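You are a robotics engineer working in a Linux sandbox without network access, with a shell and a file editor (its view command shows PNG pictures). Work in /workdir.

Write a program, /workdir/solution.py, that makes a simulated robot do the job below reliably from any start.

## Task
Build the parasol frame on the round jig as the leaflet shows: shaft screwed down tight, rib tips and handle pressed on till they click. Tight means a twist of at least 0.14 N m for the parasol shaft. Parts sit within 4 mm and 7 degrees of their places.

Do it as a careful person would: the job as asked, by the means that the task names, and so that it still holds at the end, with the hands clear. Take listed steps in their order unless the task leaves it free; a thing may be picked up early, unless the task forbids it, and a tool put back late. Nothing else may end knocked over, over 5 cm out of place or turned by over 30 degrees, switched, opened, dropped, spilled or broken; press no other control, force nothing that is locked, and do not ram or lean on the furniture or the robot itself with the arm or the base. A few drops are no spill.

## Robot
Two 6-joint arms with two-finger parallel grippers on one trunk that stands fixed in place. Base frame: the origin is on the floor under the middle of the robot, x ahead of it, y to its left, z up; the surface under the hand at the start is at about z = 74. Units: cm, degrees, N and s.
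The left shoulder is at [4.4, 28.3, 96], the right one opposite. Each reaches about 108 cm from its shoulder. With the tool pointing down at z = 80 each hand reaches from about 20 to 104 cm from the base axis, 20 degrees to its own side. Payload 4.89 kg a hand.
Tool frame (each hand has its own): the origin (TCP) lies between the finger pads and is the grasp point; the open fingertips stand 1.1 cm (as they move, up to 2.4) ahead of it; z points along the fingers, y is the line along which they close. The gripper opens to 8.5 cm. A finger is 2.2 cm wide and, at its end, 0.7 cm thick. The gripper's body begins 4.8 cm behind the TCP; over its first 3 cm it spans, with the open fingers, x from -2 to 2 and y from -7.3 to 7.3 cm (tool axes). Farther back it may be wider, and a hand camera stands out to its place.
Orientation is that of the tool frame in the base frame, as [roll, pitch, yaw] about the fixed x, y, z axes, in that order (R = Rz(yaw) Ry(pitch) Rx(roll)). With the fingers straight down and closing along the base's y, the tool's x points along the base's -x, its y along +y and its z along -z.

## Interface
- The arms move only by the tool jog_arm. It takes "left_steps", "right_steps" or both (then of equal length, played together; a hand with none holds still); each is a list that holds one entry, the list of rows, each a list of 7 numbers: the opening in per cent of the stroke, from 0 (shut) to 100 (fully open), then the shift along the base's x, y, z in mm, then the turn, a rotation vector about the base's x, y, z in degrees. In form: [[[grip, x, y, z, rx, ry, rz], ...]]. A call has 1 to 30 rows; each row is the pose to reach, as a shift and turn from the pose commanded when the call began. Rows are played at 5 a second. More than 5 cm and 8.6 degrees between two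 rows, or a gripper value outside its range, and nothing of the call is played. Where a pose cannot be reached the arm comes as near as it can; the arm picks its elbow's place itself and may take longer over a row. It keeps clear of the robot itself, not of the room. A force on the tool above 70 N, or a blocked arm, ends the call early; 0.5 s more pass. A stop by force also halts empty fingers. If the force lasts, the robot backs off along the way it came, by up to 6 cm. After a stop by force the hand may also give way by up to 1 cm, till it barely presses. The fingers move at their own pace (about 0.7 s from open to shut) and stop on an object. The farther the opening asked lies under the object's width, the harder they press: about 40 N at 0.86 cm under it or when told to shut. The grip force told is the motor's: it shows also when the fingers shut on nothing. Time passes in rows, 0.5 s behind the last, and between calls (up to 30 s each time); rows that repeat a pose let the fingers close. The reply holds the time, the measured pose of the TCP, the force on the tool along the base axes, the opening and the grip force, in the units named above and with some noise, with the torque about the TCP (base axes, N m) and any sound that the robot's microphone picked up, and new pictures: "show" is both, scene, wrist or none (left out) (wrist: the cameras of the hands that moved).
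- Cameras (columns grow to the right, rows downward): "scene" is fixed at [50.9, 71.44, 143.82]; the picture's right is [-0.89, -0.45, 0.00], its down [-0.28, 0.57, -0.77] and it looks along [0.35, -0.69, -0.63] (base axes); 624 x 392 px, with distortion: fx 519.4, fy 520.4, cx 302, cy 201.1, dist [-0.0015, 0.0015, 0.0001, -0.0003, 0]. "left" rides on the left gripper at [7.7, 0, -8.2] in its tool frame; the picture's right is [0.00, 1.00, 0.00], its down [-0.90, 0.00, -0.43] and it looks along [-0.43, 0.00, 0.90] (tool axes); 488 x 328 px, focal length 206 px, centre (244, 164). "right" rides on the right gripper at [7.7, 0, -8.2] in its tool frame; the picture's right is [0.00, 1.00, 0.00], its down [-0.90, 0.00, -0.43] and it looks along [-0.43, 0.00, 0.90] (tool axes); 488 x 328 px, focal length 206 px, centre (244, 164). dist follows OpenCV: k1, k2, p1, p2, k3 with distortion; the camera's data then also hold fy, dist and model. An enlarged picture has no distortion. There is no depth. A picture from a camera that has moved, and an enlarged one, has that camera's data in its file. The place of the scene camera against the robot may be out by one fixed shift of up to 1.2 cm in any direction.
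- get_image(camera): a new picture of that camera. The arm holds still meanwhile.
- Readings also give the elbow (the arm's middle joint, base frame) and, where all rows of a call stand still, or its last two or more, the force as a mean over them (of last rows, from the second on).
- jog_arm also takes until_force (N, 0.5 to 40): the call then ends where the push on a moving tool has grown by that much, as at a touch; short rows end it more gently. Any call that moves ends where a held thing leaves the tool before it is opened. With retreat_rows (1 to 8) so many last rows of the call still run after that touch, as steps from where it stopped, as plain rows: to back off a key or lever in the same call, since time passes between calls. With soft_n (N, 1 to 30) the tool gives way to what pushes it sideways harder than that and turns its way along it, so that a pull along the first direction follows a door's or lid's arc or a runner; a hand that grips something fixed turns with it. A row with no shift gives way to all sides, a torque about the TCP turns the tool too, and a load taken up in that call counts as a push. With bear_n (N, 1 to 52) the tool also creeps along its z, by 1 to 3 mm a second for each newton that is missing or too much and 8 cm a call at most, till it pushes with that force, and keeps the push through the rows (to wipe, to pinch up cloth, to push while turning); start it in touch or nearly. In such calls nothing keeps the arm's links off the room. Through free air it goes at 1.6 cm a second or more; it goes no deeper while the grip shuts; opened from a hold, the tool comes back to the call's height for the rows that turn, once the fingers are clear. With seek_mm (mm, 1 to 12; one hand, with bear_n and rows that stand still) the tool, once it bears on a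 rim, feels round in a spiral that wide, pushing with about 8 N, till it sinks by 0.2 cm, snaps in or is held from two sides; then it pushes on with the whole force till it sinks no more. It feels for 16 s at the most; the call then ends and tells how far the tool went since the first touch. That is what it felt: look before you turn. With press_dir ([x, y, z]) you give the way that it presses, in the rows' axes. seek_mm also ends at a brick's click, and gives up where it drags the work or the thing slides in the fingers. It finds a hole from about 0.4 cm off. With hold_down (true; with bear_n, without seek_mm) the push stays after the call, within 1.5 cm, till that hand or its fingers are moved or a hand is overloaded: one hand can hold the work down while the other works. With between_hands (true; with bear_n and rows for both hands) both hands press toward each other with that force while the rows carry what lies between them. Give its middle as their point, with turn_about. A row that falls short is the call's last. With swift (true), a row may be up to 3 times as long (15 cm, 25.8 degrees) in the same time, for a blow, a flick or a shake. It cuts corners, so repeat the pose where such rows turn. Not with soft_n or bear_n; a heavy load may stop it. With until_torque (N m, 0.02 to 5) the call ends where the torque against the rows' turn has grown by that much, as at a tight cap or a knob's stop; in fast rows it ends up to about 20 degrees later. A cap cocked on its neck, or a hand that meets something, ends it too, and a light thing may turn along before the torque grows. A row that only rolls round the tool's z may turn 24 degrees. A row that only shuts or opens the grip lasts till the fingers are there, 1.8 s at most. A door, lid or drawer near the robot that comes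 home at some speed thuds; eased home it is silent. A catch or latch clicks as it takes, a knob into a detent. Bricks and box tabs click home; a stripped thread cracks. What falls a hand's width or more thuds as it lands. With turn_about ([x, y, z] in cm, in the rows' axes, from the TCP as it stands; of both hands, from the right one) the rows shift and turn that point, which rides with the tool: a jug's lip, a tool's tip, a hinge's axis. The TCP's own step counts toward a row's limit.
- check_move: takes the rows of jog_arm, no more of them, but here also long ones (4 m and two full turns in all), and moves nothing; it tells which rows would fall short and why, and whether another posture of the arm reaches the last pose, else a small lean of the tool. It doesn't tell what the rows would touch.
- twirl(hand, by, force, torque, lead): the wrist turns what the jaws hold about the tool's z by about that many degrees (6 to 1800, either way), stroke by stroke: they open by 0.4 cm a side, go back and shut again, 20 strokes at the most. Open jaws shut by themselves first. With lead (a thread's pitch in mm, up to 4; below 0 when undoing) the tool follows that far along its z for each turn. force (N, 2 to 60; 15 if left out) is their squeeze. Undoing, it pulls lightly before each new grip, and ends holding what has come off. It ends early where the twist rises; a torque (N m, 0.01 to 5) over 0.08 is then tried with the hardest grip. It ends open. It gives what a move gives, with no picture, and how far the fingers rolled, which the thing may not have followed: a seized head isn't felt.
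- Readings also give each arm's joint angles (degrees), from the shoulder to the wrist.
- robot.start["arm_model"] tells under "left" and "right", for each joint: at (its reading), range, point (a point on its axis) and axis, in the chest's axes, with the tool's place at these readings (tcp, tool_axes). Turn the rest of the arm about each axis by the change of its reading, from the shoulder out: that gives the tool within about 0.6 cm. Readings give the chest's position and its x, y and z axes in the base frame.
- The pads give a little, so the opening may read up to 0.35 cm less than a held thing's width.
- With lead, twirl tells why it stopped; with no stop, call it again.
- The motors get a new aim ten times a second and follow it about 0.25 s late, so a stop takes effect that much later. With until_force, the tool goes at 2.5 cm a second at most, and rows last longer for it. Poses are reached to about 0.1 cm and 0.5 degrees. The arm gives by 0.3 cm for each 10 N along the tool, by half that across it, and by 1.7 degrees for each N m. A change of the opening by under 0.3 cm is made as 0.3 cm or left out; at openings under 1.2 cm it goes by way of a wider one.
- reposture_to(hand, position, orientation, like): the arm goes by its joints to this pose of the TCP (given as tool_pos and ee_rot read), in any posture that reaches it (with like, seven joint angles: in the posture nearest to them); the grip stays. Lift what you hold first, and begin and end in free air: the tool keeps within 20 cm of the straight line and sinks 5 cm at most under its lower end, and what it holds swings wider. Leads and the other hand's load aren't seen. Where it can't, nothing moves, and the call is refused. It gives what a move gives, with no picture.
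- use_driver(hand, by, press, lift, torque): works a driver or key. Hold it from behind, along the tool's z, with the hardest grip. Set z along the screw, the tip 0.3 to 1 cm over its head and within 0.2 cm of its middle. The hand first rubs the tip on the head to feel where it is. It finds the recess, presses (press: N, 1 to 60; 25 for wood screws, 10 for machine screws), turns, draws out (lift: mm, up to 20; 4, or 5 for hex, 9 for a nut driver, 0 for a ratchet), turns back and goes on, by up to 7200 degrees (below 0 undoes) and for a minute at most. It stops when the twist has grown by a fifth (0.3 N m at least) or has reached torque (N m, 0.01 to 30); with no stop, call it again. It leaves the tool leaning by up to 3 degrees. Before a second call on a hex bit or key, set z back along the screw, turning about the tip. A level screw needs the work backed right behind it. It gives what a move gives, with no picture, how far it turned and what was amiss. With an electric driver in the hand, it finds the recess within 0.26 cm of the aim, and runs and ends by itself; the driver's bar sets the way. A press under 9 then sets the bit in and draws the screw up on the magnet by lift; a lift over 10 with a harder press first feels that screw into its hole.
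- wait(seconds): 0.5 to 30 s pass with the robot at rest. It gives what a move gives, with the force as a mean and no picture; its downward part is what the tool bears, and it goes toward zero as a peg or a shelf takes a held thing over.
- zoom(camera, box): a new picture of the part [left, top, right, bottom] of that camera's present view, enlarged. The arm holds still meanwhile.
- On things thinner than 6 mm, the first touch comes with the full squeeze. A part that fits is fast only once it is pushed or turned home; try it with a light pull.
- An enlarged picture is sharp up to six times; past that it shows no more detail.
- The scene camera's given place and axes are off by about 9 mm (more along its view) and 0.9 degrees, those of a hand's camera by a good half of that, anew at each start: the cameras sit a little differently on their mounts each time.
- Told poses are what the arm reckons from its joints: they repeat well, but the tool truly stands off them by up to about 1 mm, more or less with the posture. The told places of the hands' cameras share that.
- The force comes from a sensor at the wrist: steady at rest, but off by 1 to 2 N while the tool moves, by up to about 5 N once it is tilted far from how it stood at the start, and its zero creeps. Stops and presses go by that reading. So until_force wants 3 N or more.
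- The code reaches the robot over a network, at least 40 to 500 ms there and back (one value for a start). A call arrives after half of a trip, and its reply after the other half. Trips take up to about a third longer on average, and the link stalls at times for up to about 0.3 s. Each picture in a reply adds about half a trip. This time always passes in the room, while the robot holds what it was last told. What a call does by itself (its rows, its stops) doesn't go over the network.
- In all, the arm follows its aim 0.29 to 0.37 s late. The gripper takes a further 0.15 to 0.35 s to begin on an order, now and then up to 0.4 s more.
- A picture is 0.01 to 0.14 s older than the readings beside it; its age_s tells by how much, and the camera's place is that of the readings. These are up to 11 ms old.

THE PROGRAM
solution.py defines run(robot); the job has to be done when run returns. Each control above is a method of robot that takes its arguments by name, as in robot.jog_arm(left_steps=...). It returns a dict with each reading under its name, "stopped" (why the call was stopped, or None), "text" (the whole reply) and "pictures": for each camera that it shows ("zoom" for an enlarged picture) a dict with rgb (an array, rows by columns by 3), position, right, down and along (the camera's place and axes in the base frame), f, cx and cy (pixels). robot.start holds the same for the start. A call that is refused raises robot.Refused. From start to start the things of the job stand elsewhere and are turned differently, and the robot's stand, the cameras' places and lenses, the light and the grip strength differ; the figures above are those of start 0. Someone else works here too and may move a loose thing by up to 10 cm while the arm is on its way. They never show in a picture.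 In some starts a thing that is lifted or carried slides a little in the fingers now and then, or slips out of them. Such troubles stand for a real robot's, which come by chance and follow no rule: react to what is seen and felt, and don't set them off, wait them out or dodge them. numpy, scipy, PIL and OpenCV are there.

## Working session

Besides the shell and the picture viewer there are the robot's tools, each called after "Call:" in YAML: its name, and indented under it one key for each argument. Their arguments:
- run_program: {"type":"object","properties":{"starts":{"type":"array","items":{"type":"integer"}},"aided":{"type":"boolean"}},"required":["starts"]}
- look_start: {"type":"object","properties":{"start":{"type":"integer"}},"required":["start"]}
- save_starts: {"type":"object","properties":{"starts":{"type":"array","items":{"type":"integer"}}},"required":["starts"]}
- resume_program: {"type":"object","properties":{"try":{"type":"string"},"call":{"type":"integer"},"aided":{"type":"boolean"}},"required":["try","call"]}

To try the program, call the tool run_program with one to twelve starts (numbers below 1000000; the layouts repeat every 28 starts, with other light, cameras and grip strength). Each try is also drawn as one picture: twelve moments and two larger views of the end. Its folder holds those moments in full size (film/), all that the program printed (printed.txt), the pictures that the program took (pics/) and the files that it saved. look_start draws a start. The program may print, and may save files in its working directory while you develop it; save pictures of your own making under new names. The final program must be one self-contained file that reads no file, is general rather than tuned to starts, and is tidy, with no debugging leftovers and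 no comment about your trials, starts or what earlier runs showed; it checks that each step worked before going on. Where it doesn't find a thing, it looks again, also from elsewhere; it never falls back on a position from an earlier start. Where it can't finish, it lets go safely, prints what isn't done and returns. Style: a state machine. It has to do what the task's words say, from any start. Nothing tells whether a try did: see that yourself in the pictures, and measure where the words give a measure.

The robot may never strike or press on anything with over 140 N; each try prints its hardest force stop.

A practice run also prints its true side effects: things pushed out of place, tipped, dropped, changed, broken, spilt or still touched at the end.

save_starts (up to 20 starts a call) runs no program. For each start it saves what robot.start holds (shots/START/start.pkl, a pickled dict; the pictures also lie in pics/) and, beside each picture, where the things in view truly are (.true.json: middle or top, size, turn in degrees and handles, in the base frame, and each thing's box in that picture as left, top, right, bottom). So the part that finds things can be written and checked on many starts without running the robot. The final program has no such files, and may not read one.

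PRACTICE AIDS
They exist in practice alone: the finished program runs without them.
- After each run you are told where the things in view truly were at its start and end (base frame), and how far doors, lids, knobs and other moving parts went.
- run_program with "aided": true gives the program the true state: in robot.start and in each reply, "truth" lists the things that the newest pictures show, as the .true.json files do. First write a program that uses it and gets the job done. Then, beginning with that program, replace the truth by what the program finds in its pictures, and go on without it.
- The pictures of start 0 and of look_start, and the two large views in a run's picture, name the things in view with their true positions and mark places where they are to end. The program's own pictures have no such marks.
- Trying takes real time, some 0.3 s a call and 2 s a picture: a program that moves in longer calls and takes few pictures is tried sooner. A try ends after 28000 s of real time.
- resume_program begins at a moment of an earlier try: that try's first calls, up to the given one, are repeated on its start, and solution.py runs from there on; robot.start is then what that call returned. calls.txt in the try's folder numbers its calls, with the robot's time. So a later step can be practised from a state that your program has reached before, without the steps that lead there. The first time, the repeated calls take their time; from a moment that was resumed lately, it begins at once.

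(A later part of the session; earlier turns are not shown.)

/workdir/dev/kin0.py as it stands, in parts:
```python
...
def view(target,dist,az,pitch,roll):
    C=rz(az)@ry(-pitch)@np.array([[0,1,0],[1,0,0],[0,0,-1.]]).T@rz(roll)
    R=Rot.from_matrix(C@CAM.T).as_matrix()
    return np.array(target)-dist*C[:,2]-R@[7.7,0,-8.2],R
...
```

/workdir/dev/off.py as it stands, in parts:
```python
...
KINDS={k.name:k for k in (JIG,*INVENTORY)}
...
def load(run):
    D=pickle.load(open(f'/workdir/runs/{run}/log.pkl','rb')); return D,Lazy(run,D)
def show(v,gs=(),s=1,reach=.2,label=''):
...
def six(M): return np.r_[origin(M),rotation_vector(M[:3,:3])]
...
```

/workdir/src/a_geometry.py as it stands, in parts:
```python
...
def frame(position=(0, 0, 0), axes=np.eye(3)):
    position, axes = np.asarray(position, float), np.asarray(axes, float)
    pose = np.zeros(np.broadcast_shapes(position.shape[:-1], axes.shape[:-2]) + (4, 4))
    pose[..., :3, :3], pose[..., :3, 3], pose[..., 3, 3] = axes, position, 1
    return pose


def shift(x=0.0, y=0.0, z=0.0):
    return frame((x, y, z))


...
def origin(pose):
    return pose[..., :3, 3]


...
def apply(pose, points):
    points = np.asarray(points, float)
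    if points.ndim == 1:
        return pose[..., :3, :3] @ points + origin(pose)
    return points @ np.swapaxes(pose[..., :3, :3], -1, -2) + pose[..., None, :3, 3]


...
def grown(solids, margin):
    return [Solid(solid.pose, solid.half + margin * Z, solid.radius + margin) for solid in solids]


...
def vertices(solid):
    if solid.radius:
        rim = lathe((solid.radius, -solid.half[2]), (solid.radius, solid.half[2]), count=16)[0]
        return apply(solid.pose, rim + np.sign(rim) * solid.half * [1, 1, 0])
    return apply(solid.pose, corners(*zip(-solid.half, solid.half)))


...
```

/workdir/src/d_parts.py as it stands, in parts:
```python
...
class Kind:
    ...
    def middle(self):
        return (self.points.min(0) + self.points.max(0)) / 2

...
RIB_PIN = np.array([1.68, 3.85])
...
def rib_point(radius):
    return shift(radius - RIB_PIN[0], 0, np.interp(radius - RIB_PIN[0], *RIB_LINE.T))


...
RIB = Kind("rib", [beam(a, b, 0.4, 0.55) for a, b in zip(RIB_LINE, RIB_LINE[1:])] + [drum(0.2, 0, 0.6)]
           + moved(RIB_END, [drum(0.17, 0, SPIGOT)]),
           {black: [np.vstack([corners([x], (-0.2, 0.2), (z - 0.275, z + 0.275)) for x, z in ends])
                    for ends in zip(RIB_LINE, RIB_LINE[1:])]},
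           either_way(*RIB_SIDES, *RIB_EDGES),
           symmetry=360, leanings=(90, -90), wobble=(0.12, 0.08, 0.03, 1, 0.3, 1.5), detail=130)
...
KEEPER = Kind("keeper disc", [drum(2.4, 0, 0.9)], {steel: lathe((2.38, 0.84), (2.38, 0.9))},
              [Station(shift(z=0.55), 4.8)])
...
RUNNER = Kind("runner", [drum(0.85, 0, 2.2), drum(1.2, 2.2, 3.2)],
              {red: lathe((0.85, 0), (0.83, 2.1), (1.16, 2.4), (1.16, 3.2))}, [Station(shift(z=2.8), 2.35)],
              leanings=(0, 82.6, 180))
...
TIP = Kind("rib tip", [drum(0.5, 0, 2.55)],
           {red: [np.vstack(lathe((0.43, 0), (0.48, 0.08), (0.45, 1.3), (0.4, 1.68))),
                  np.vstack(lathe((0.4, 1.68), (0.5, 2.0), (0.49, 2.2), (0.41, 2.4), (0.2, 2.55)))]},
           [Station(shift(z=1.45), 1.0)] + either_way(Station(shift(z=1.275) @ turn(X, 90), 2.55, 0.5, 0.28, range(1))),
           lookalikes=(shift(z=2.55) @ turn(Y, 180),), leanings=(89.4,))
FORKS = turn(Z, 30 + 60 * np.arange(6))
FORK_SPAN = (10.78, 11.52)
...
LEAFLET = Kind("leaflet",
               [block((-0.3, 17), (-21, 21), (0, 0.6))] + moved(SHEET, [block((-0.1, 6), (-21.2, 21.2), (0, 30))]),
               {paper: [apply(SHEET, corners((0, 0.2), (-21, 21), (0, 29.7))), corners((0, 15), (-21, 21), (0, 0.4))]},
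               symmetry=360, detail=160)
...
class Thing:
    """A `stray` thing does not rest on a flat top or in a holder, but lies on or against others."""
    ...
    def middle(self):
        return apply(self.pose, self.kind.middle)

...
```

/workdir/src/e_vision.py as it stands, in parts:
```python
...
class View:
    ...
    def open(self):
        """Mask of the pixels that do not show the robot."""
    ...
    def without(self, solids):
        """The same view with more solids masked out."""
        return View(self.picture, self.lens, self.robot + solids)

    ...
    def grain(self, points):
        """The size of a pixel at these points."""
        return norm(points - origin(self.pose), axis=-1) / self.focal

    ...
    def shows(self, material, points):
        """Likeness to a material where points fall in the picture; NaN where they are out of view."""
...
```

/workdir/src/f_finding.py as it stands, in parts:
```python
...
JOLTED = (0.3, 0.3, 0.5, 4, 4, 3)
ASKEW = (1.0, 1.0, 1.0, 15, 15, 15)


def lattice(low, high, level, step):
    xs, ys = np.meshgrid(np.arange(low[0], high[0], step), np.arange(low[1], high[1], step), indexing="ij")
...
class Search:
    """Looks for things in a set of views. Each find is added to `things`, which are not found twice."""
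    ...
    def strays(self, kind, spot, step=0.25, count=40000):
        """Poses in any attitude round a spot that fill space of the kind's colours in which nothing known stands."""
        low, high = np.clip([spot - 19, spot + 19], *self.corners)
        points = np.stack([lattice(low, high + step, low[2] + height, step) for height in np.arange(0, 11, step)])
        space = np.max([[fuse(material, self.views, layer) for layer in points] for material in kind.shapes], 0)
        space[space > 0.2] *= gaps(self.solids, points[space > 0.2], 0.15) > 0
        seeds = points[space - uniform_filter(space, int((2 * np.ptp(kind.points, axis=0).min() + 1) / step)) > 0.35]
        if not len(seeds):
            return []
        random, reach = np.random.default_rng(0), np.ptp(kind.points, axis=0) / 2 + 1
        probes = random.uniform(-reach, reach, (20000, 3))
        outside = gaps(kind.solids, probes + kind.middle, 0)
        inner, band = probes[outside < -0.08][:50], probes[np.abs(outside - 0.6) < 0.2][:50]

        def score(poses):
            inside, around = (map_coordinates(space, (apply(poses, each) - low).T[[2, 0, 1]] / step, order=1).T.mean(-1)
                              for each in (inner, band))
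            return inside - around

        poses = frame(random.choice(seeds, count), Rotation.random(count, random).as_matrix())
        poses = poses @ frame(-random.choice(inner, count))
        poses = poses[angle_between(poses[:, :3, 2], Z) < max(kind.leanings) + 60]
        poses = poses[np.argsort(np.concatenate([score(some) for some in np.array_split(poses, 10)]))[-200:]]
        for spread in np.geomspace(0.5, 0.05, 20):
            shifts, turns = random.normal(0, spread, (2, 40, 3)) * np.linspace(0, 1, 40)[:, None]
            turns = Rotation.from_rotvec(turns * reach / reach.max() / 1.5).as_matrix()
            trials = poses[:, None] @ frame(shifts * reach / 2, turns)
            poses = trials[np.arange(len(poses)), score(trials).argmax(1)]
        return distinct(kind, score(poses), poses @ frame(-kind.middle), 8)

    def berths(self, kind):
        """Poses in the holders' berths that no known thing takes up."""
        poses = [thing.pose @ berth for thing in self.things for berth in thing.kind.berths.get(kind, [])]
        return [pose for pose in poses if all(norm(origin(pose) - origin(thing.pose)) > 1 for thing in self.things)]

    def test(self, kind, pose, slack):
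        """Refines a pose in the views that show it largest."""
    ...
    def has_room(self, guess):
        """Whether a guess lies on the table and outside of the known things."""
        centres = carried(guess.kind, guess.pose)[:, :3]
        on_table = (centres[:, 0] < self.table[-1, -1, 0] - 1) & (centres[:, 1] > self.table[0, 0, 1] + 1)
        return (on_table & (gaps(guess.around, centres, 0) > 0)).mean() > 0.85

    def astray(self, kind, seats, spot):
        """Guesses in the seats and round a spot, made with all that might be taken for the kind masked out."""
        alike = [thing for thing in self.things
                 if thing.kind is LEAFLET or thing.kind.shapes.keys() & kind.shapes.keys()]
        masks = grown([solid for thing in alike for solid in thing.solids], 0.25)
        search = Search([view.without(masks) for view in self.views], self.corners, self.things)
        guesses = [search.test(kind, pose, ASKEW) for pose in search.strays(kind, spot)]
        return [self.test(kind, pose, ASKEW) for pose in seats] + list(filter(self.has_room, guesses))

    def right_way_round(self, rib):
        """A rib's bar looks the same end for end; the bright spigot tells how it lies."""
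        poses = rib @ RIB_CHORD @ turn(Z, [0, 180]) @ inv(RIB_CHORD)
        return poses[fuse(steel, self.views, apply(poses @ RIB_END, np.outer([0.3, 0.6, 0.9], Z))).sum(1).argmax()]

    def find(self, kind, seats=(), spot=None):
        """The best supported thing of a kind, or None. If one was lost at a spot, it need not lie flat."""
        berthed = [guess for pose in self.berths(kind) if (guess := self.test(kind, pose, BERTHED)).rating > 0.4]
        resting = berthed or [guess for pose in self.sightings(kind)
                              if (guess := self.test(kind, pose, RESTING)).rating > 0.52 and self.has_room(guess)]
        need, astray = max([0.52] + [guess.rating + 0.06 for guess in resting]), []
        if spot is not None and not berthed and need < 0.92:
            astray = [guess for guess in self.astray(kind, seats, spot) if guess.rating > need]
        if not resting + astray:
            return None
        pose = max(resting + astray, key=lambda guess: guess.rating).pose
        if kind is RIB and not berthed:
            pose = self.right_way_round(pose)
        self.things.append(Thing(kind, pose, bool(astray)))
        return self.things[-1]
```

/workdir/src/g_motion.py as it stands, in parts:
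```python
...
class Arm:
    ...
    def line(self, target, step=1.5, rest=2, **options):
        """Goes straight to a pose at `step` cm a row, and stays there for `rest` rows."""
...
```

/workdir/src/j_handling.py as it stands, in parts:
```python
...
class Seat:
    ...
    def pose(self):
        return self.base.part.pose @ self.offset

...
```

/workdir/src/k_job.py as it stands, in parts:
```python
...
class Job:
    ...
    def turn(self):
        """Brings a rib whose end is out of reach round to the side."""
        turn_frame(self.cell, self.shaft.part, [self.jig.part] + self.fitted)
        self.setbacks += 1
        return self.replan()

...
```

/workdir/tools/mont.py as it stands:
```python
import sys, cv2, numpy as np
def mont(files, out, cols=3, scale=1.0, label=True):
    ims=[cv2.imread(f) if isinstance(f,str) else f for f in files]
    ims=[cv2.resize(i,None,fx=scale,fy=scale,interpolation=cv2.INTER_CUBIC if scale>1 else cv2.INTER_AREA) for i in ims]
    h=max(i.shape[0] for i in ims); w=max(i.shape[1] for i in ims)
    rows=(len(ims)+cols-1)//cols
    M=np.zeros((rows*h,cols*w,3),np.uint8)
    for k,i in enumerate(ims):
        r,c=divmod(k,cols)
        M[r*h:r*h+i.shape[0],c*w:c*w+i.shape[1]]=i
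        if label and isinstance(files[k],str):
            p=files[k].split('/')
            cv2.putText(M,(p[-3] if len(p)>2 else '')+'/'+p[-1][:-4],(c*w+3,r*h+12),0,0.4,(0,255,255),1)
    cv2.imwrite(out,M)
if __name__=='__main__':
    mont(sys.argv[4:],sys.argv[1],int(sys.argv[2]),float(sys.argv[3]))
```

View /workdir/runs/029_start124/film.png

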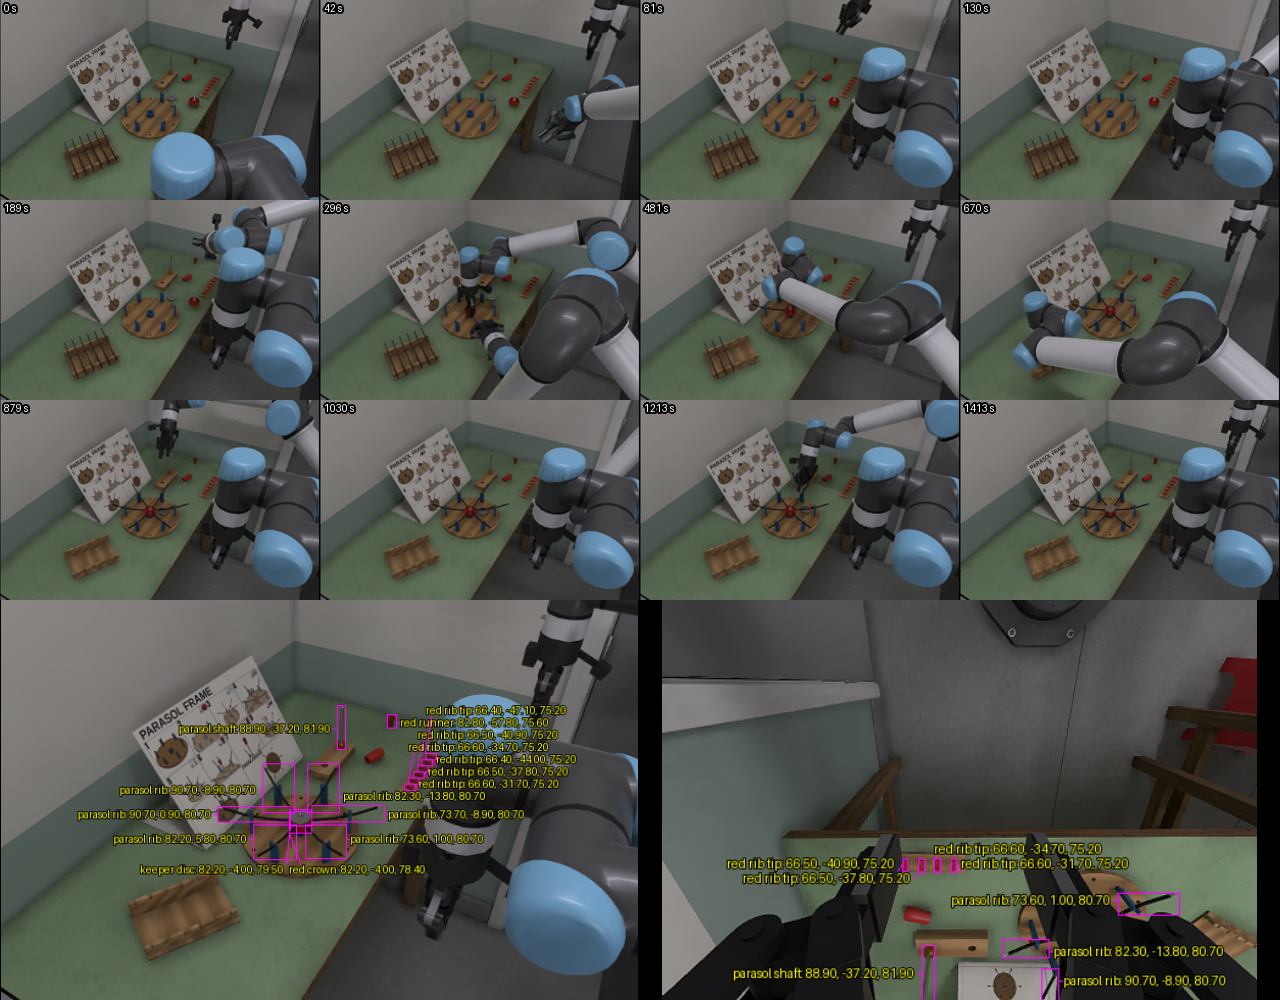

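```bash
cd /workdir && grep -n "def vertices" -A8 src/a_geometry.py; grep -n "\.bottom\|\.top\b" src/*.py; sed -n 1,212p src/a_geometry.py | grep -n "^def \|^class " ; cat src/e_vision.py
```

```text
149:def vertices(solid):
150-    if solid.radius:
151-        rim = lathe((solid.radius, -solid.half[2]), (solid.radius, solid.half[2]), count=16)[0]
152-        return apply(solid.pose, rim + np.sign(rim) * solid.half * [1, 1, 0])
153-    return apply(solid.pose, corners(*zip(-solid.half, solid.half)))
154-
155-
156-def balls(solids):
157-    """Rows of (x, y, z, radius) that fill the solids."""
src/j_handling.py:233:        if (touching.any() or point[2] > thing.top) and strain(inverse(arm.sign, last)) < 6:
src/j_handling.py:251:            if point[2] > thing.top:
src/j_handling.py:275:        point = np.append((centre - radius * way)[:2], max(part.bottom + 0.17, centre[2] - 0.5))
src/j_handling.py:279:            rated.append((cost + 4, np.append((part.middle + 1.7 * way)[:2], part.top + 0.4), way))
src/k_job.py:334:                arm.load.pose = shift(z=self.cell.table[0][2] - arm.load.bottom) @ arm.load.pose
18:class Trouble(Exception):
27:def frame(position=(0, 0, 0), axes=np.eye(3)):
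34:def shift(x=0.0, y=0.0, z=0.0):
38:def turn(axis, degrees):
42:def twist(six):
47:def rotation_vector(axes):
51:def origin(pose):
55:def heading(vector):
59:def unit(vectors):
63:def angle_between(a, b):
67:def lean(poses):
72:def apply(pose, points):
79:def difference(target, pose):
84:def within(pose, other, distance, angle):
89:def about(point, motion):
94:class Solid(NamedTuple):
105:def block(xs, ys, zs):
110:def drum(radius, bottom, top):
114:def capsule(a, b, radius):
120:def beam(a, b, width, height):
127:def moved(pose, solids):
131:def grown(solids, margin):
135:def corners(xs, ys, zs):
139:def ring(radius, height, count=48):
144:def lathe(*profile, count=48):
149:def vertices(solid):
156:def balls(solids):
171:def gaps(solids, centres, radii, cap=3.0):
196:def hidden(solids, eyes, points, margin=0.0):
# ---------------------------------------------------------------- matching models to pictures


@dataclass
class Lens:
    """Corrections for one hand camera: of its pose, its focal length and its colours."""
    mount: np.ndarray = field(default_factory=frame)
    scale: float = 1.0
    gain: np.ndarray = field(default_factory=lambda: np.ones(3))

    def balance(self, rgb):
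        """Sets the gain by a picture whose greenest part is the table."""
        colours = cv2.blur(rgb.astype(np.float32), (9, 9)).reshape(-1, 3)
        greenness = colours[:, 1] / (colours[:, 0] + colours[:, 2] + 30)
        self.gain = TABLE_COLOUR / np.median(colours[greenness > np.percentile(greenness, 80)], axis=0)


class View:
    """A picture, its camera, and the solids of the robot as it stood."""

    def __init__(self, picture, lens, robot):
        self.picture, self.lens, self.robot, self.raw = picture, lens, robot, picture["rgb"]
        axes = np.column_stack([picture[name] for name in ("right", "down", "along")])
        self.told = frame(picture["position"], Rotation.from_matrix(axes).as_matrix())
        self.told_focal, self.centre = picture["f"], np.array([picture["cx"], picture["cy"]]) - 0.5
        self.maps = {}

    @property
    def pose(self):
        return self.told @ self.lens.mount

    @property
    def focal(self):
        return self.told_focal * self.lens.scale

    @cached_property
    def rgb(self):
        return cv2.GaussianBlur((self.raw * self.lens.gain).astype(np.float32), (0, 0), 0.6)

    @cached_property
    def open(self):
        """Mask of the pixels that do not show the robot."""
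        mask = np.ones(self.raw.shape[:2], np.uint8)
        for solid in self.robot:
            points = vertices(solid)
            ahead = apply(inv(self.pose), points)[:, 2] > 1.5
            if ahead.mean() > 0.5:
                cv2.fillConvexPoly(mask, cv2.convexHull(self.pixels(points[ahead]).astype(np.int32)), 0)
        return mask

    def without(self, solids):
        """The same view with more solids masked out."""
        return View(self.picture, self.lens, self.robot + solids)

    def pixels(self, points):
        local = apply(inv(self.pose), points)
        return self.centre + self.focal * local[..., :2] / np.maximum(local[..., 2:], 0.5)

    def grain(self, points):
        """The size of a pixel at these points."""
        return norm(points - origin(self.pose), axis=-1) / self.focal

    def within(self, pixels):
        return ((pixels > 4) & (pixels < np.array(self.raw.shape[1::-1]) - 5)).all(-1)

    def shows(self, material, points):
        """Likeness to a material where points fall in the picture; NaN where they are out of view."""
        if material not in self.maps:
            values = np.where(self.open, likeness(material, self.rgb), np.nan)
            self.maps[material] = np.pad(values, 1, constant_values=np.nan)
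        values = self.maps[material]
        pixels = np.clip(self.pixels(points) + 1.5, 0, np.array(values.shape[::-1]) - 1).astype(int)
        return values[pixels[..., 1], pixels[..., 0]]


def outline(pieces, pose, view, count):
    """Points on the outline of convex pieces, and the unit directions in which the outline faces there."""
    pieces = [apply(pose, piece) for piece in pieces]
    hulls = []
    for piece in pieces:
        pixels = view.pixels(piece)
        order = cv2.convexHull(pixels.astype(np.float32), returnPoints=False)[:, 0]
        sides = np.roll(pixels[order], -1, 0) - pixels[order]
        hulls.append((piece[order], np.roll(piece[order], -1, 0), pixels[order], sides[:, ::-1] * [1, -1]))
    starts, ends, _, outward = map(np.concatenate, zip(*hulls))
    along = np.r_[0, np.cumsum(norm(outward, axis=1) + 1e-6)]
    samples = count * min(len(pieces), 3)
    places = np.interp((np.arange(samples) + 0.5) / samples * along[-1], along, np.arange(len(along)))
    side = places.astype(int)
    points = starts[side] + (places - side)[:, None] * (ends - starts)[side]
    outward = unit(outward[side])
    beyond = view.pixels(points) + 1.5 * outward
    free = np.all([(beyond @ normals.T > (normals * pixels).sum(1)).any(1) for _, _, pixels, normals in hulls], 0)
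    facing = unit(np.cross(points - origin(view.pose), (ends - starts)[side]))
    facing *= np.sign(((facing @ view.pose[:3, :2]) * outward).sum(1))[:, None]
    return points[free], facing[free]


def find_edges(view, material, points, facing, reach):
    """How far outward of each outline point the material ends, in cm; NaN where no such edge is within reach."""
    pixels = view.pixels(points)
    way = 100 * (view.pixels(points + 0.01 * facing) - pixels)
    step = max(0.5 / np.median(norm(way, axis=1)), reach / 30)
    count = int(np.ceil(reach / step))
    offsets = step * np.arange(-count - 9, count + 10)
    grid = (pixels[:, None] + offsets[:, None] * way[:, None]).astype(np.float32)
    colours = cv2.remap(view.rgb, grid[..., 0], grid[..., 1], cv2.INTER_LINEAR, borderMode=cv2.BORDER_REPLICATE)
    at, rows = np.arange(9, len(offsets) - 9), np.arange(len(points))
    contrast = norm(colours[:, at + 2] - colours[:, at - 2], axis=2)
    if material is mirror:
        ending = ramp(contrast, 3, 13)
    else:
        alike = likeness(material, colours)
        faint = ramp(contrast, 70, 30) if material is black else ramp(contrast, 150, 80)
        beyond = np.minimum(alike[:, at + 4], alike[:, at + 9]) * faint
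        ending = np.maximum(alike[:, at - 3], alike[:, at - 6]) * (1 - beyond)
    best = (ending * (contrast + 10) * (1 - 0.5 * np.abs(offsets[at]) / (count * step))).argmax(1)
    window = colours[rows[:, None], at[best, None] + np.arange(-6, 7)]
    inner, outer = window[:, :2].mean(1, keepdims=True), window[:, -2:].mean(1, keepdims=True)
    share = ((window - outer) * (inner - outer)).sum(2) / (((inner - outer) ** 2).sum(2) + 1e-6)
    found = offsets[at[best]] + step * (np.clip(share, -0.2, 1.2).sum(1) - 6.5)
    return np.where(ending[rows, best] > 0.4, found, np.nan)


@dataclass(eq=False)
class Guess:
    """A pose to be refined. `slack` is how far it may shift along and turn about the axes of `pivot`."""
    kind: Kind
    pose: np.ndarray
    slack: tuple
    pivot: np.ndarray = None
    around: list = field(default_factory=list)
    support: float = 0.0
    seen: float = 0.0

    def __post_init__(self):
        if self.pivot is None:
            self.pivot = frame(apply(self.pose, self.kind.middle))
        if self.kind.symmetry == ROUND:
            self.slack = self.slack * np.r_[1, 1, 1, 1 - (self.pose[:3, 2] @ self.pivot[:3, :3]) ** 2]

    @property
    def rating(self):
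        return self.support * min(self.seen, 1)

    def edges(self, view, drift, reach):
        """Visible outline points, their directions and distances to edges, and the visible share of the outline."""
        found, total = [(np.zeros((0, 3)), np.zeros((0, 3)), np.zeros(0))], 1e-6
        eye = origin(view.pose)
        for material, pieces in self.kind.shapes.items():
            points, facing = outline(pieces, frame(drift) @ self.pose, view, self.kind.detail)
            total += len(points)
            toward = unit(eye - points)
            visible = view.within(view.pixels(points))
            if visible.any():
                visible &= ~hidden(self.around, eye, points + 0.3 * toward)
                beyond = 15 if material is black else 0
                visible &= ~hidden(view.robot, eye - 4 * toward, points - beyond * toward, 0.05)
            if visible.any():
                points, facing = points[visible], facing[visible]
                found.append((points, facing, find_edges(view, material, points, facing, reach)))
        points, facing, offsets = map(np.concatenate, zip(*found))
        return points, facing, offsets, len(points) / total


def leverage(pivot, points, facing):
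    """How far outline points move outward for each cm and degree of motion in the pivot's axes."""
    return np.hstack([facing @ pivot[:3, :3], np.radians(np.cross(points - origin(pivot), facing) @ pivot[:3, :3])])


def refine(guesses, views, reach, drift=0.05, lens=None):
    """Moves the guesses till their outlines meet the edges in the views, and rates how well they do.

    Each camera may stand off its told place by about `drift`. If a lens is given, it is corrected as well.
    """
    slack = np.r_[np.ravel([guess.slack for guess in guesses]), [drift] * 3 * len(views), [0.6] * 6, 0.01] + 1e-5
    state, first_view = np.zeros(len(slack)), 6 * len(guesses)
    for span in np.geomspace(reach, min(reach, 0.15), 4 if reach > 0.3 else 2):
        blocks = []
        for (i, guess), (j, view) in itertools.product(enumerate(guesses), enumerate(views)):
            place = slice(first_view + 3 * j, first_view + 3 * j + 3)
            points, facing, offsets, seen = guess.edges(view, state[place], span)
            points, facing, found = points[offsets == offsets], facing[offsets == offsets], offsets[offsets == offsets]
            rows = np.zeros((len(found), len(slack)))
            rows[:, 6 * i:6 * i + 6], rows[:, place] = leverage(guess.pivot, points, facing), facing
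            if lens:
                rows[:, -7:-1] = -leverage(view.pose, points, facing)
                rows[:, -1] = -(facing @ view.pose[:3, 2]) * apply(inv(view.pose), points)[:, 2]
            blocks.append((rows, found, view.grain(points), np.full(len(found), seen / max(len(offsets), 1)),
                           np.full(len(found), i), [(i, seen)]))
        rows, offsets, blur, shares, owners, seen = map(np.concatenate, zip(*blocks))
        step, noise = np.zeros(len(slack)), 0.025 + 0.4 * blur
        for spread in span / np.array([2, 3, 5, 8, 12]):
            weights = 30 * shares / noise ** 2 / (1 + ((offsets - rows @ step) / np.maximum(spread, noise)) ** 2) ** 1.5
            step = np.linalg.solve(rows.T * weights @ rows + np.diag(slack ** -2.0),
                                   rows.T @ (weights * offsets) - state / slack ** 2)
        state += step
        met = shares * ramp(np.abs(offsets - rows @ step) / noise, 4, 0.5)
        for i, guess in enumerate(guesses):
            motion = guess.pivot @ twist(step[6 * i:6 * i + 6]) @ inv(guess.pivot)
            guess.pose, guess.pivot = motion @ guess.pose, motion @ guess.pivot
            guess.seen = seen[seen[:, 0] == i, 1].sum()
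            guess.support = met[owners == i].sum() / max(guess.seen, 0.12)
        if lens:
            lens.mount, lens.scale = lens.mount @ twist(step[-7:-1]), lens.scale * (1 + step[-1])
```

```bash
cd /workdir && tools/e <<'EOF'
sub('d_', ('''    @property
    def bottom(self):''', '''[:, 2].max()
'''), '''    @property
    def heights(self):
        return np.vstack([vertices(solid) for solid in self.solids])[:, 2]
''')
sub('j_', 'touching.any() or point[2] > thing.top)', 'touching.any() or point[2] > thing.heights.max())',
 'if point[2] > thing.top:', 'if point[2] > thing.heights.max():',
 'arm.line(shift(z=-1.2) @ first, step=0.07', 'arm.line(shift(z=-1.4) @ first, step=0.07',
 'max(part.bottom + 0.17,', 'max(part.heights.min() + 0.17,',
 'part.top + 0.4), way))', 'part.heights.max() + 0.7), way))')
sub('k_', 'arm.load.bottom)', 'arm.load.heights.min())')
EOF
tail -12 src/d_parts.py
cat > tmp/d12.py <<'EOF'
exec(open('/workdir/dev/off.py').read())
run='028_start75'; D,L=load(run)
a,b=map(int,sys.argv[1:3])
idx=[i for i,l in enumerate(D['log']) if a<l['call']<=b and l['tag']=='survey']; views=[L[i] for i in idx]
S=D['snaps'][b]; things=[Thing(KINDS[n],np.array(p)) for n,p in S['things']]
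print([(t.middle.round(1)) for t in things if t.kind is RIB], S['seats'])
things=[t for t in things if not (t.kind is RIB and norm(t.middle-[97,-8,80])<4)]
s=Search(views,np.array(S['table']),things); jig=things[0]
masks=grown([so for t in things if t.kind is RIB for so in t.solids],.25)
s2=Search([v.without(masks) for v in views],np.array(S['table']),things)
t0=time.time()
out=[s2.test(RIB,p,ASKEW) for p in s2.strays(RIB,jig.middle+[3,0,0])]
for g in out: print(round(g.rating,2),apply(g.pose,RIB.middle),s.has_room(g))
print(time.time()-t0)
g=max(out,key=lambda g:g.rating); m=apply(g.pose,RIB.middle)
vs=sorted([v for v in views if np.isfinite(v.shows(green,apply(g.pose,RIB.points))).mean()>.4],key=lambda v:v.grain(m))[:6]
mont([show(v,[g],2) for v in vs],'/workdir/tmp/m.png',3,.55)
EOF
export OMP_NUM_THREADS=1; timeout 250 python3 tmp/d12.py 418 468; timeout 250 python3 tmp/d12.py 194 239
```

```text
    @property
    def solids(self):
        return moved(self.pose, self.kind.solids)

    @property
    def middle(self):
        return apply(self.pose, self.kind.middle)

    @property
    def heights(self):
        return np.vstack([vertices(solid) for solid in self.solids])[:, 2]
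[:, 2].max()Traceback (most recent call last):
  File "/workdir/tmp/d12.py", line 1, in <module>
    exec(open('/workdir/dev/off.py').read())
    ~~~~^^^^^^^^^^^^^^^^^^^^^^^^^^^^^^^^^^^^
  File "<string>", line 2, in <module>
  File "/workdir/src/d_parts.py", line 179
    [:, 2].max()
     ^
SyntaxError: invalid syntax
Traceback (most recent call last):
  File "/workdir/tmp/d12.py", line 1, in <module>
    exec(open('/workdir/dev/off.py').read())
    ~~~~^^^^^^^^^^^^^^^^^^^^^^^^^^^^^^^^^^^^
  File "<string>", line 2, in <module>
  File "/workdir/src/d_parts.py", line 179
    [:, 2].max()
     ^
SyntaxError: invalid syntax
```

View /workdir/tmp/m.png

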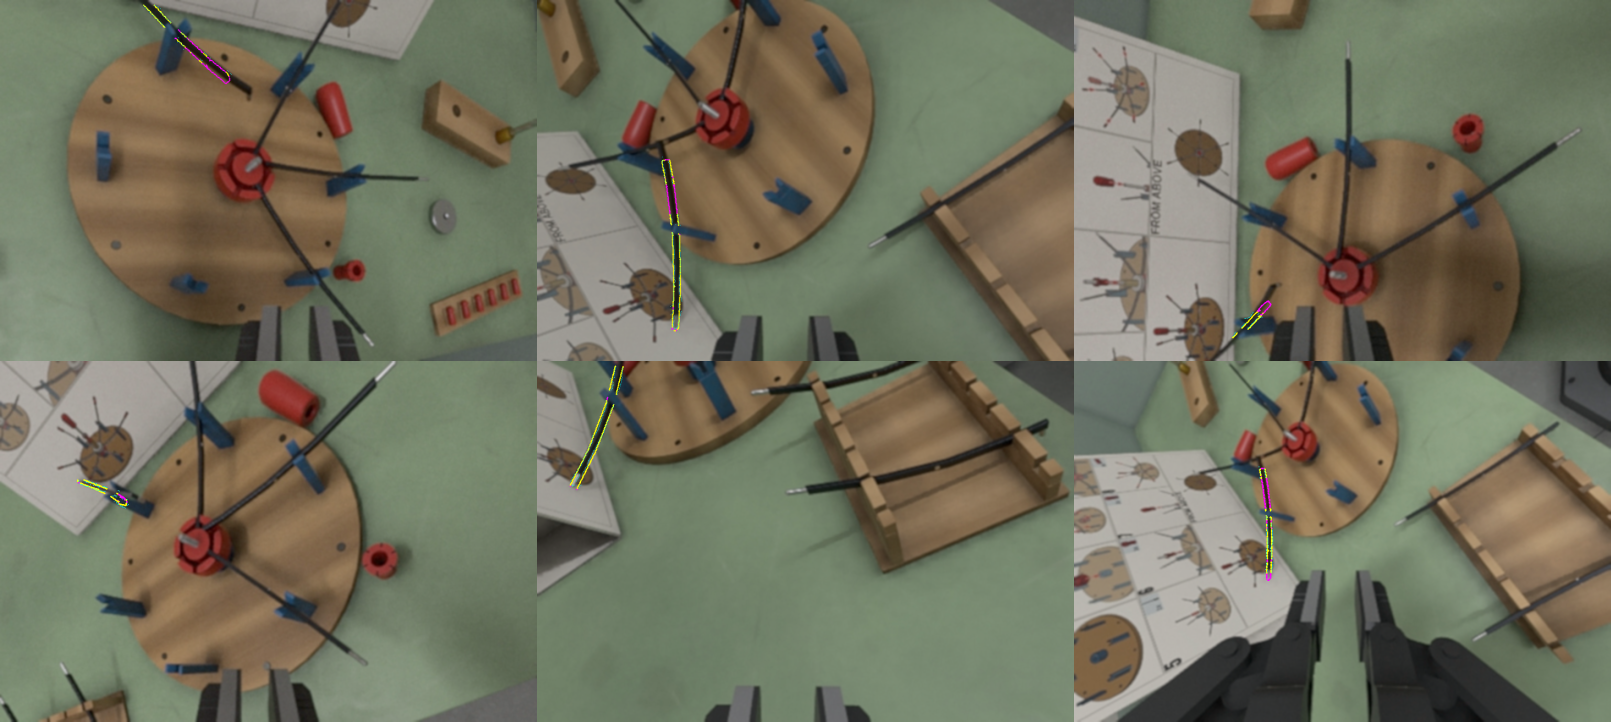

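```bash
cd /workdir && sed -i '179d' src/d_parts.py && tail -4 src/d_parts.py && export OMP_NUM_THREADS=1; timeout 250 python3 tmp/d12.py 418 468; timeout 250 python3 tmp/d12.py 194 239
```

```text
    @property
    def heights(self):
        return np.vstack([vertices(solid) for solid in self.solids])[:, 2]
[array([87. , -4.6, 80.3]), array([79. , -9.3, 80.3]), array([ 79. , -18.6,  80.4]), array([ 95.3, -18.6,  80.4]), array([75.6,  6.7, 77.9]), array([100.1,  -3.6,  80.2])] [0, 1, 2, 3, 4, None, 5, None, None, None, None, None, None, None, None, None, None, None]
0.31 [98.98 -3.11 80.38] False
0.52 [99.89 -5.79 78.36] True
0.45 [100.48  -3.04  81.7 ] True
0.49 [102.03  -8.34  77.32] True
0.74 [97.41 -7.96 80.49] True
0.54 [97.99 -6.43 80.49] True
0.43 [101.6   -8.11  77.23] True
0.45 [99.02 -4.48 79.3 ] True
5.077570199966431
[array([ 79. , -18.6,  80.4]), array([ 95.3, -18.6,  80.4]), array([77.3, 19. , 77.9]), array([75.7,  6.7, 77.9]), array([ 87.2, -23.4,  80.5]), array([ 87.2, -23.4,  80.4])] [0, 1, None, None, 2, None, 3, None, None, None, None, None, None, None, None, None, None, None]
0.3 [106.68   4.01  79.87] False
0.4 [105.54   4.66  81.56] True
0.15 [103.39   3.66  78.65] True
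0.18 [106.48   5.    80.17] True
0.28 [106.56   3.74  80.94] False
0.41 [99.51 -6.08 79.3 ] True
0.65 [97.34 -7.88 80.62] True
0.33 [106.35   3.46  80.05] False
4.757522106170654
```

```bash
cd /workdir && tools/e <<'EOF'
sub('f_', '''        low, high = np.clip([spot - 19, spot + 19], *self.corners)
''', '''        low, high = np.clip([spot - 17 - kind.radius, spot + 17 + kind.radius], *self.corners)
''', '''    def berths(self, kind):
        """Poses in the holders' berths that no known thing takes up."""
        poses = [thing.pose @ berth for thing in self.things for berth in thing.kind.berths.get(kind, [])]
        return [pose for pose in poses if all(norm(origin(pose) - origin(thing.pose)) > 1 for thing in self.things)]
''', '''    def vacant(self, kind, poses):
        """Those of the poses that no known thing of the kind takes up."""
        taken = [thing.pose for thing in self.things if thing.kind is kind]
        return [pose for pose in poses if all(norm(origin(pose - other)) > 1 for other in taken)]

    def berths(self, kind):
        poses = [thing.pose @ berth for thing in self.things for berth in thing.kind.berths.get(kind, [])]
        return self.vacant(kind, poses)
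''', '''    def astray(self, kind, seats, spot):
        """Guesses in the seats and round a spot, made with all that might be taken for the kind masked out."""
        alike = [thing for thing in self.things
                 if thing.kind is LEAFLET or thing.kind.shapes.keys() & kind.shapes.keys()]
''', '''    def astray(self, kind, seats, spot, *misleading):
        """Guesses in the seats and round a spot, with known things of like colours or misleading kinds masked out."""
        alike = [thing for thing in self.things
                 if thing.kind in misleading or thing.kind.shapes.keys() & kind.shapes.keys()]
''', '''        return [self.test(kind, pose, ASKEW) for pose in seats] + list(filter(self.has_room, guesses))
''', '''        return [self.test(kind, pose, ASKEW) for pose in self.vacant(kind, seats)] + [*filter(self.has_room, guesses)]
''', '''            astray = [guess for guess in self.astray(kind, seats, spot) if guess.rating > need]
''', '''            astray = [guess for guess in self.astray(kind, seats, spot, LEAFLET) if guess.rating > need]
            if not resting + astray:
                astray = [guess for guess in self.astray(kind, [], spot) if guess.rating > need + 0.06]
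''')
EOF
awk 'length>120' src/*.py
cat > tmp/d12.py <<'EOF'
exec(open('/workdir/dev/off.py').read())
run='028_start75'; D,L=load(run)
ks=list(D['snaps'])
for b in (239,307,349,412,468,514,559):
    idx=[i for i,l in enumerate(D['log']) if b-48<l['call']<=b and l['tag']=='survey']; views=[L[i] for i in idx[-26:]]
    S=D['snaps'][b]; things=[Thing(KINDS[n],np.array(p)) for n,p in S['things']]
    things=[t for i,t in enumerate(things) if t.kind is not RIB or i in S['seats']]
    s=Search(views,np.array(S['table']),things); jig=things[0]; t0=time.time()
    seats=[jig.pose@f@shift(RIB_PIN[0]+.1,0,RIB_PIN[1]) for f,i in zip(FORKS,S['seats'][2:8]) if i is None]
    print(b,[(t:=s.find(RIB,seats,jig.middle+[0,-9,0])) and (t.middle.round(1),t.stray) for _ in seats],round(time.time()-t0),flush=True)
    # false positives: look for one more of the red kinds beside the leaflet
    print('   extra',[(K.name,(t:=Search(views,np.array(S['table']),list(things)).find(K,[],jig.middle+[10,0,0])) and t.middle.round(1)) for K in (TIP,RUNNER,KEEPER,RIB)],flush=True)
EOF
export OMP_NUM_THREADS=1; timeout 560 python3 tmp/d12.py
```

```text
239 [(array([77.3, 19. , 77.9]), False), (array([75.7,  6.7, 77.9]), False), (array([ 87.2, -23.4,  80.5]), True), (array([100.7,  -4.9,  78.8]), True)] 16
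   extra [('rib tip', array([ 94.2, -26.4,  76.7])), ('runner', None), ('keeper disc', None), ('rib', array([118.6,   1.6,  76.2]))]
307 [(array([75.6,  6.7, 77.9]), False), (array([77.2, 19. , 77.9]), False), None] 16
   extra [('rib tip', array([ 86.9, -16.4,  77. ])), ('runner', None), ('keeper disc', None), ('rib', array([97.4, -7.9, 80.6]))]
349 [(array([75.7,  6.7, 77.9]), False), (array([77.3, 19. , 77.9]), False), (array([67.5, -2.2, 79.6]), True)] 10
   extra [('rib tip', None), ('runner', None), ('keeper disc', array([ 97.6, -20. ,  81.9])), ('rib', array([117.9,   1.5,  76.7]))]
412 [(array([75.7,  6.7, 77.9]), False), None] 15
   extra [('rib tip', array([65.8, 34.7, 74.4])), ('runner', None), ('keeper disc', None), ('rib', None)]
468 [(array([75.6,  6.7, 77.9]), False), (array([100.9,  -2.9,  80. ]), True)] 9
   extra [('rib tip', array([106.1,  -6.8,  82. ])), ('runner', None), ('keeper disc', None), ('rib', None)]
514 [(array([75.6,  6.7, 77.9]), False), None] 14
   extra [('rib tip', array([ 96. , -25.6,  76.9])), ('runner', None), ('keeper disc', array([115.8,   5.3,  79.7])), ('rib', array([116. ,   2.7,  79.4]))]
559 [(array([75.6,  6.8, 77.9]), False), (array([102.2,  -3.2,  78.7]), True)] 9
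   extra [('rib tip', None), ('runner', None), ('keeper disc', None), ('rib', None)]
```

```bash
cd /workdir && cat > tmp/d12.py <<'EOF'
exec(open('/workdir/dev/off.py').read())
run='028_start75'; D,L=load(run)
ks=list(D['snaps']); T=np.array([97.4,-7.9,80.6])
def rep(name,gs,t0):
    g=max(gs,key=lambda g:g.rating,default=None); print('  ',name,g and (round(g.rating,2),round(g.seen,1),apply(g.pose,RIB.middle).round(1),norm(apply(g.pose,RIB.middle)-T).round(1)),round(time.time()-t0),flush=True); return g
for b in (239,307,349,412,468,514,559):
    idx=[i for i,l in enumerate(D['log']) if b-48<l['call']<=b and l['tag']=='survey']; views=[L[i] for i in idx[-26:]]
    S=D['snaps'][b]; things=[Thing(KINDS[n],np.array(p)) for n,p in S['things']]
    things=[t for i,t in enumerate(things) if t.kind is not RIB or i in S['seats'] or t.middle[0]<90]
    s=Search(views,np.array(S['table']),things); jig=things[0]; print(b)
    seat=min((jig.pose@f@shift(RIB_PIN[0]+.1,0,RIB_PIN[1]) for f in FORKS),key=lambda p:norm(apply(p,RIB.middle)-[96,-9,80]))
    spot=jig.middle+[0,-9,0]
    t0=time.time(); rep('masked',s.astray(RIB,[],spot,LEAFLET),t0)
    t0=time.time(); rep('unmasked',s.astray(RIB,[],spot),t0)
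    t0=time.time(); g=rep('tipped',[s.test(RIB,seat@rib_point(11.15)@turn(Y,p)@inv(rib_point(11.15-sl)),ASKEW) for p in (20,32,44,56) for sl in (0,1.5,3,4.5)],t0); print('     ',six(inv(seat)@g.pose))
EOF
export OMP_NUM_THREADS=1; timeout 560 python3 tmp/d12.py
```

```text
239
   masked (np.float64(0.86), np.float64(1.0), array([100.2,  -3.7,  79.6]), np.float64(5.1)) 4
   unmasked (np.float64(0.39), np.float64(2.6), array([66.4, -1.3, 75.2]), np.float64(32.2)) 4
   tipped (np.float64(0.66), np.float64(3.9), array([97.2, -8. , 80.7]), np.float64(0.3)) 2
      [ 2.17 -1.03  4.96 -7.4  32.69  8.04]
307
   masked (np.float64(0.51), np.float64(4.4), array([ 65.7, -37.8,  73.7]), np.float64(44.1)) 5
   unmasked (np.float64(0.51), np.float64(4.6), array([ 65.7, -40.4,  73.6]), np.float64(46.0)) 5
   tipped (np.float64(0.73), np.float64(4.2), array([98.8, -6.7, 80. ]), np.float64(1.9)) 3
      [ 4.05 -0.63  3.66 -4.24 28.39  7.43]
349
   masked (np.float64(0.53), np.float64(1.4), array([67.5, -2.2, 79.6]), np.float64(30.5)) 4
   unmasked (np.float64(0.35), np.float64(3.7), array([66.3, -5.5, 75.3]), np.float64(31.6)) 4
   tipped (np.float64(0.68), np.float64(3.4), array([99.1, -6.5, 80. ]), np.float64(2.2)) 2
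      [ 4.41 -0.56  3.64 -5.82 28.44  7.08]
412
   masked (np.float64(0.49), np.float64(3.3), array([ 65.8, -35.6,  73.7]), np.float64(42.6)) 4
   unmasked (np.float64(0.48), np.float64(2.6), array([ 65.9, -30.2,  74.1]), np.float64(39.1)) 5
   tipped (np.float64(0.74), np.float64(3.6), array([99. , -6.6, 80. ]), np.float64(2.1)) 3
      [ 4.28 -0.66  3.63 -2.92 28.61  7.68]
468
   masked (np.float64(0.83), np.float64(0.9), array([100.9,  -2.9,  80. ]), np.float64(6.2)) 4
   unmasked (np.float64(0.5), np.float64(1.7), array([ 66.2, -27.5,  82.1]), np.float64(36.8)) 4
   tipped (np.float64(0.76), np.float64(4.7), array([97.7, -7.7, 80.4]), np.float64(0.4)) 2
      [ 2.71 -0.98  4.29 -6.6  30.47  7.76]
514
   masked (np.float64(0.46), np.float64(2.6), array([ 66.6, -40.4,  75.2]), np.float64(45.1)) 4
   unmasked (np.float64(0.49), np.float64(1.9), array([66.1, -3.7, 74.3]), np.float64(32.2)) 5
   tipped (np.float64(0.78), np.float64(5.4), array([97.3, -8. , 80.5]), np.float64(0.1)) 3
      [ 2.28 -0.99  4.63 -6.38 31.85  7.32]
559
   masked (np.float64(0.8), np.float64(1.6), array([102.2,  -3.2,  78.7]), np.float64(7.0)) 4
   unmasked (np.float64(0.48), np.float64(2.6), array([66.9, -6.2, 75.1]), np.float64(31.1)) 5
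   tipped (np.float64(0.86), np.float64(5.5), array([97.3, -8.1, 80.5]), np.float64(0.2)) 3
      [ 2.2  -1.13  4.5  -4.96 31.33  7.82]
```

```bash
cd /workdir && tools/e <<'EOF'
sub('f_', ('''    def astray(self, kind, seats, spot, *misleading):''', '''    def right_way_round'''), '''    def without(self, things):
        """The same search with some things masked out of the views."""
        masks = grown([solid for thing in things for solid in thing.solids], 0.25)
        return Search([view.without(masks) for view in self.views], self.corners, self.things)

    def astray(self, kind, seats, spot):
        """Guesses at the seats and round a spot. Known things of like colours and the leaflet's print are left out."""
        clear = self.without(thing for thing in self.things if thing.kind.shapes.keys() & kind.shapes.keys())
        poses = clear.without(thing for thing in self.things if thing.kind is LEAFLET).strays(kind, spot)
        guesses = list(filter(self.has_room, (clear.test(kind, pose, ASKEW) for pose in poses)))
        upsets = TIPPED_IN_FORK if kind is RIB else []
        return guesses + [self.test(kind, seat @ upset, ASKEW)
                          for seat in self.vacant(kind, seats) for upset in [frame(), *upsets]]

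''', '''            astray = [guess for guess in self.astray(kind, seats, spot, LEAFLET) if guess.rating > need]
            if not resting + astray:
                astray = [guess for guess in self.astray(kind, [], spot) if guess.rating > need + 0.06]
''', '''            astray = [guess for guess in self.astray(kind, seats, spot) if guess.rating > need]
''', '''ASKEW = (1.0, 1.0, 1.0, 15, 15, 15)
''', '''ASKEW = (1.0, 1.0, 1.0, 15, 15, 15)
TIPPED_IN_FORK = [rib_point(FORK_SPAN[1]) @ turn(Y, pitch) @ inv(rib_point(FORK_SPAN[1] - slide))
                  for pitch in (20, 32, 44, 56) for slide in (0, 0.8, 1.6, 2.8, 4.2)]
''')
EOF
grep -n "def astray" -A16 src/f_finding.py; awk 'length>120' src/*.py
cat > tmp/d12.py <<'EOF'
exec(open('/workdir/dev/off.py').read())
run='028_start75'; D,L=load(run)
_as=Search.astray; BEST=[0]
def astray(self,*a):
    g=_as(self,*a); BEST[0]=round(float(max([0]+[x.rating for x in g])),2); return g
Search.astray=astray
for b in (239,307,349,412,468,514,559):
    idx=[i for i,l in enumerate(D['log']) if b-48<l['call']<=b and l['tag']=='survey']; views=[L[i] for i in idx[-26:]]
    S=D['snaps'][b]; things=[Thing(KINDS[n],np.array(p)) for n,p in S['things']]
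    things=[t for i,t in enumerate(things) if t.kind is not RIB or i in S['seats']]
    s=Search(views,np.array(S['table']),things); jig=things[0]; t0=time.time()
    seats=[jig.pose@f@shift(RIB_PIN[0]+.1,0,RIB_PIN[1]) for f,i in zip(FORKS,S['seats'][2:8]) if i is None]
    print(b,[((t:=s.find(RIB,seats,jig.middle+[0,-9,0])) and (t.middle.round(1),t.stray),BEST[0]) for _ in seats],round(time.time()-t0),flush=True)
    print('   extra',[(K.name,(t:=Search(views,np.array(S['table']),list(things)).find(K,[],jig.middle+[10,0,0])) and (t.middle.round(1),t.stray),BEST[0]) for K in (TIP,RUNNER,KEEPER,RIB)],flush=True)
EOF
export OMP_NUM_THREADS=1; timeout 560 python3 tmp/d12.py
```

```text
194:    def astray(self, kind, seats, spot):
195-        """Guesses at the seats and round a spot. Known things of like colours and the leaflet's print are left out."""
196-        clear = self.without(thing for thing in self.things if thing.kind.shapes.keys() & kind.shapes.keys())
197-        poses = clear.without(thing for thing in self.things if thing.kind is LEAFLET).strays(kind, spot)
198-        guesses = list(filter(self.has_room, (clear.test(kind, pose, ASKEW) for pose in poses)))
199-        upsets = TIPPED_IN_FORK if kind is RIB else []
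200-        return guesses + [self.test(kind, seat @ upset, ASKEW)
201-                          for seat in self.vacant(kind, seats) for upset in [frame(), *upsets]]
202-
203-    def right_way_round(self, rib):
204-        """A rib's bar looks the same end for end; the bright spigot tells how it lies."""
205-        poses = rib @ RIB_CHORD @ turn(Z, [0, 180]) @ inv(RIB_CHORD)
206-        return poses[fuse(steel, self.views, apply(poses @ RIB_END, np.outer([0.3, 0.6, 0.9], Z))).sum(1).argmax()]
207-
208-    def find(self, kind, seats=(), spot=None):
209-        """The best supported thing of a kind, or None. If one was lost at a spot, it need not lie flat."""
210-        berthed = [guess for pose in self.berths(kind) if (guess := self.test(kind, pose, BERTHED)).rating > 0.4]
239 [((array([77.3, 19. , 77.9]), False), 0), ((array([75.7,  6.7, 77.9]), False), 0), ((array([ 87.2, -23.4,  80.5]), True), 0.86), ((array([97.2, -8. , 80.7]), True), 0.63)] 43
   extra [('rib tip', (array([ 94.1, -26.6,  76.9]), True), 0.56), ('runner', None, 0.0), ('keeper disc', None, 0.17), ('rib', (array([118.6,   0.9,  76.4]), True), 0.63)]
307 [((array([75.6,  6.7, 77.9]), False), 0.63), ((array([77.2, 19. , 77.9]), False), 0.63), ((array([98.8, -6.8, 80.1]), True), 0.73)] 22
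   extra [('rib tip', (array([ 86.9, -16.4,  77. ]), True), 0.86), ('runner', None, 0.0), ('keeper disc', None, 0.31), ('rib', None, 0.36)]
349 [((array([75.7,  6.7, 77.9]), False), 0.36), ((array([77.3, 19. , 77.9]), False), 0.36), ((array([98.7, -6.4, 80.2]), True), 0.6)] 20
   extra [('rib tip', None, 0.0), ('runner', None, 0.0), ('keeper disc', (array([ 98.1, -20.2,  83.1]), True), 0.6), ('rib', None, 0.37)]
412 [((array([75.7,  6.7, 77.9]), False), 0.37), ((array([97.9, -7.5, 80.5]), True), 0.71)] 17
   extra [('rib tip', (array([65.8, 34.7, 74.4]), False), 0.74), ('runner', None, 0.0), ('keeper disc', None, 0.45), ('rib', None, 0.46)]
468 [((array([75.6,  6.7, 77.9]), False), 0.46), ((array([97.7, -7.7, 80.4]), True), 0.75)] 15
   extra [('rib tip', None, 0.0), ('runner', None, 0.0), ('keeper disc', None, 0.22), ('rib', None, 0.51)]
514 [((array([75.6,  6.7, 77.9]), False), 0.51), ((array([97.3, -8. , 80.5]), True), 0.78)] 17
   extra [('rib tip', (array([ 96. , -25.6,  76.9]), True), 0.89), ('runner', None, 0.0), ('keeper disc', None, 0.45), ('rib', None, 0.3)]
559 [((array([75.6,  6.8, 77.9]), False), 0.3), ((array([97.3, -8.1, 80.5]), True), 0.86)] 17
   extra [('rib tip', None, 0.0), ('runner', None, 0.0), ('keeper disc', None, 0.5), ('rib', (array([117.4,   1.7,  80.4]), True), 0.53)]
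```

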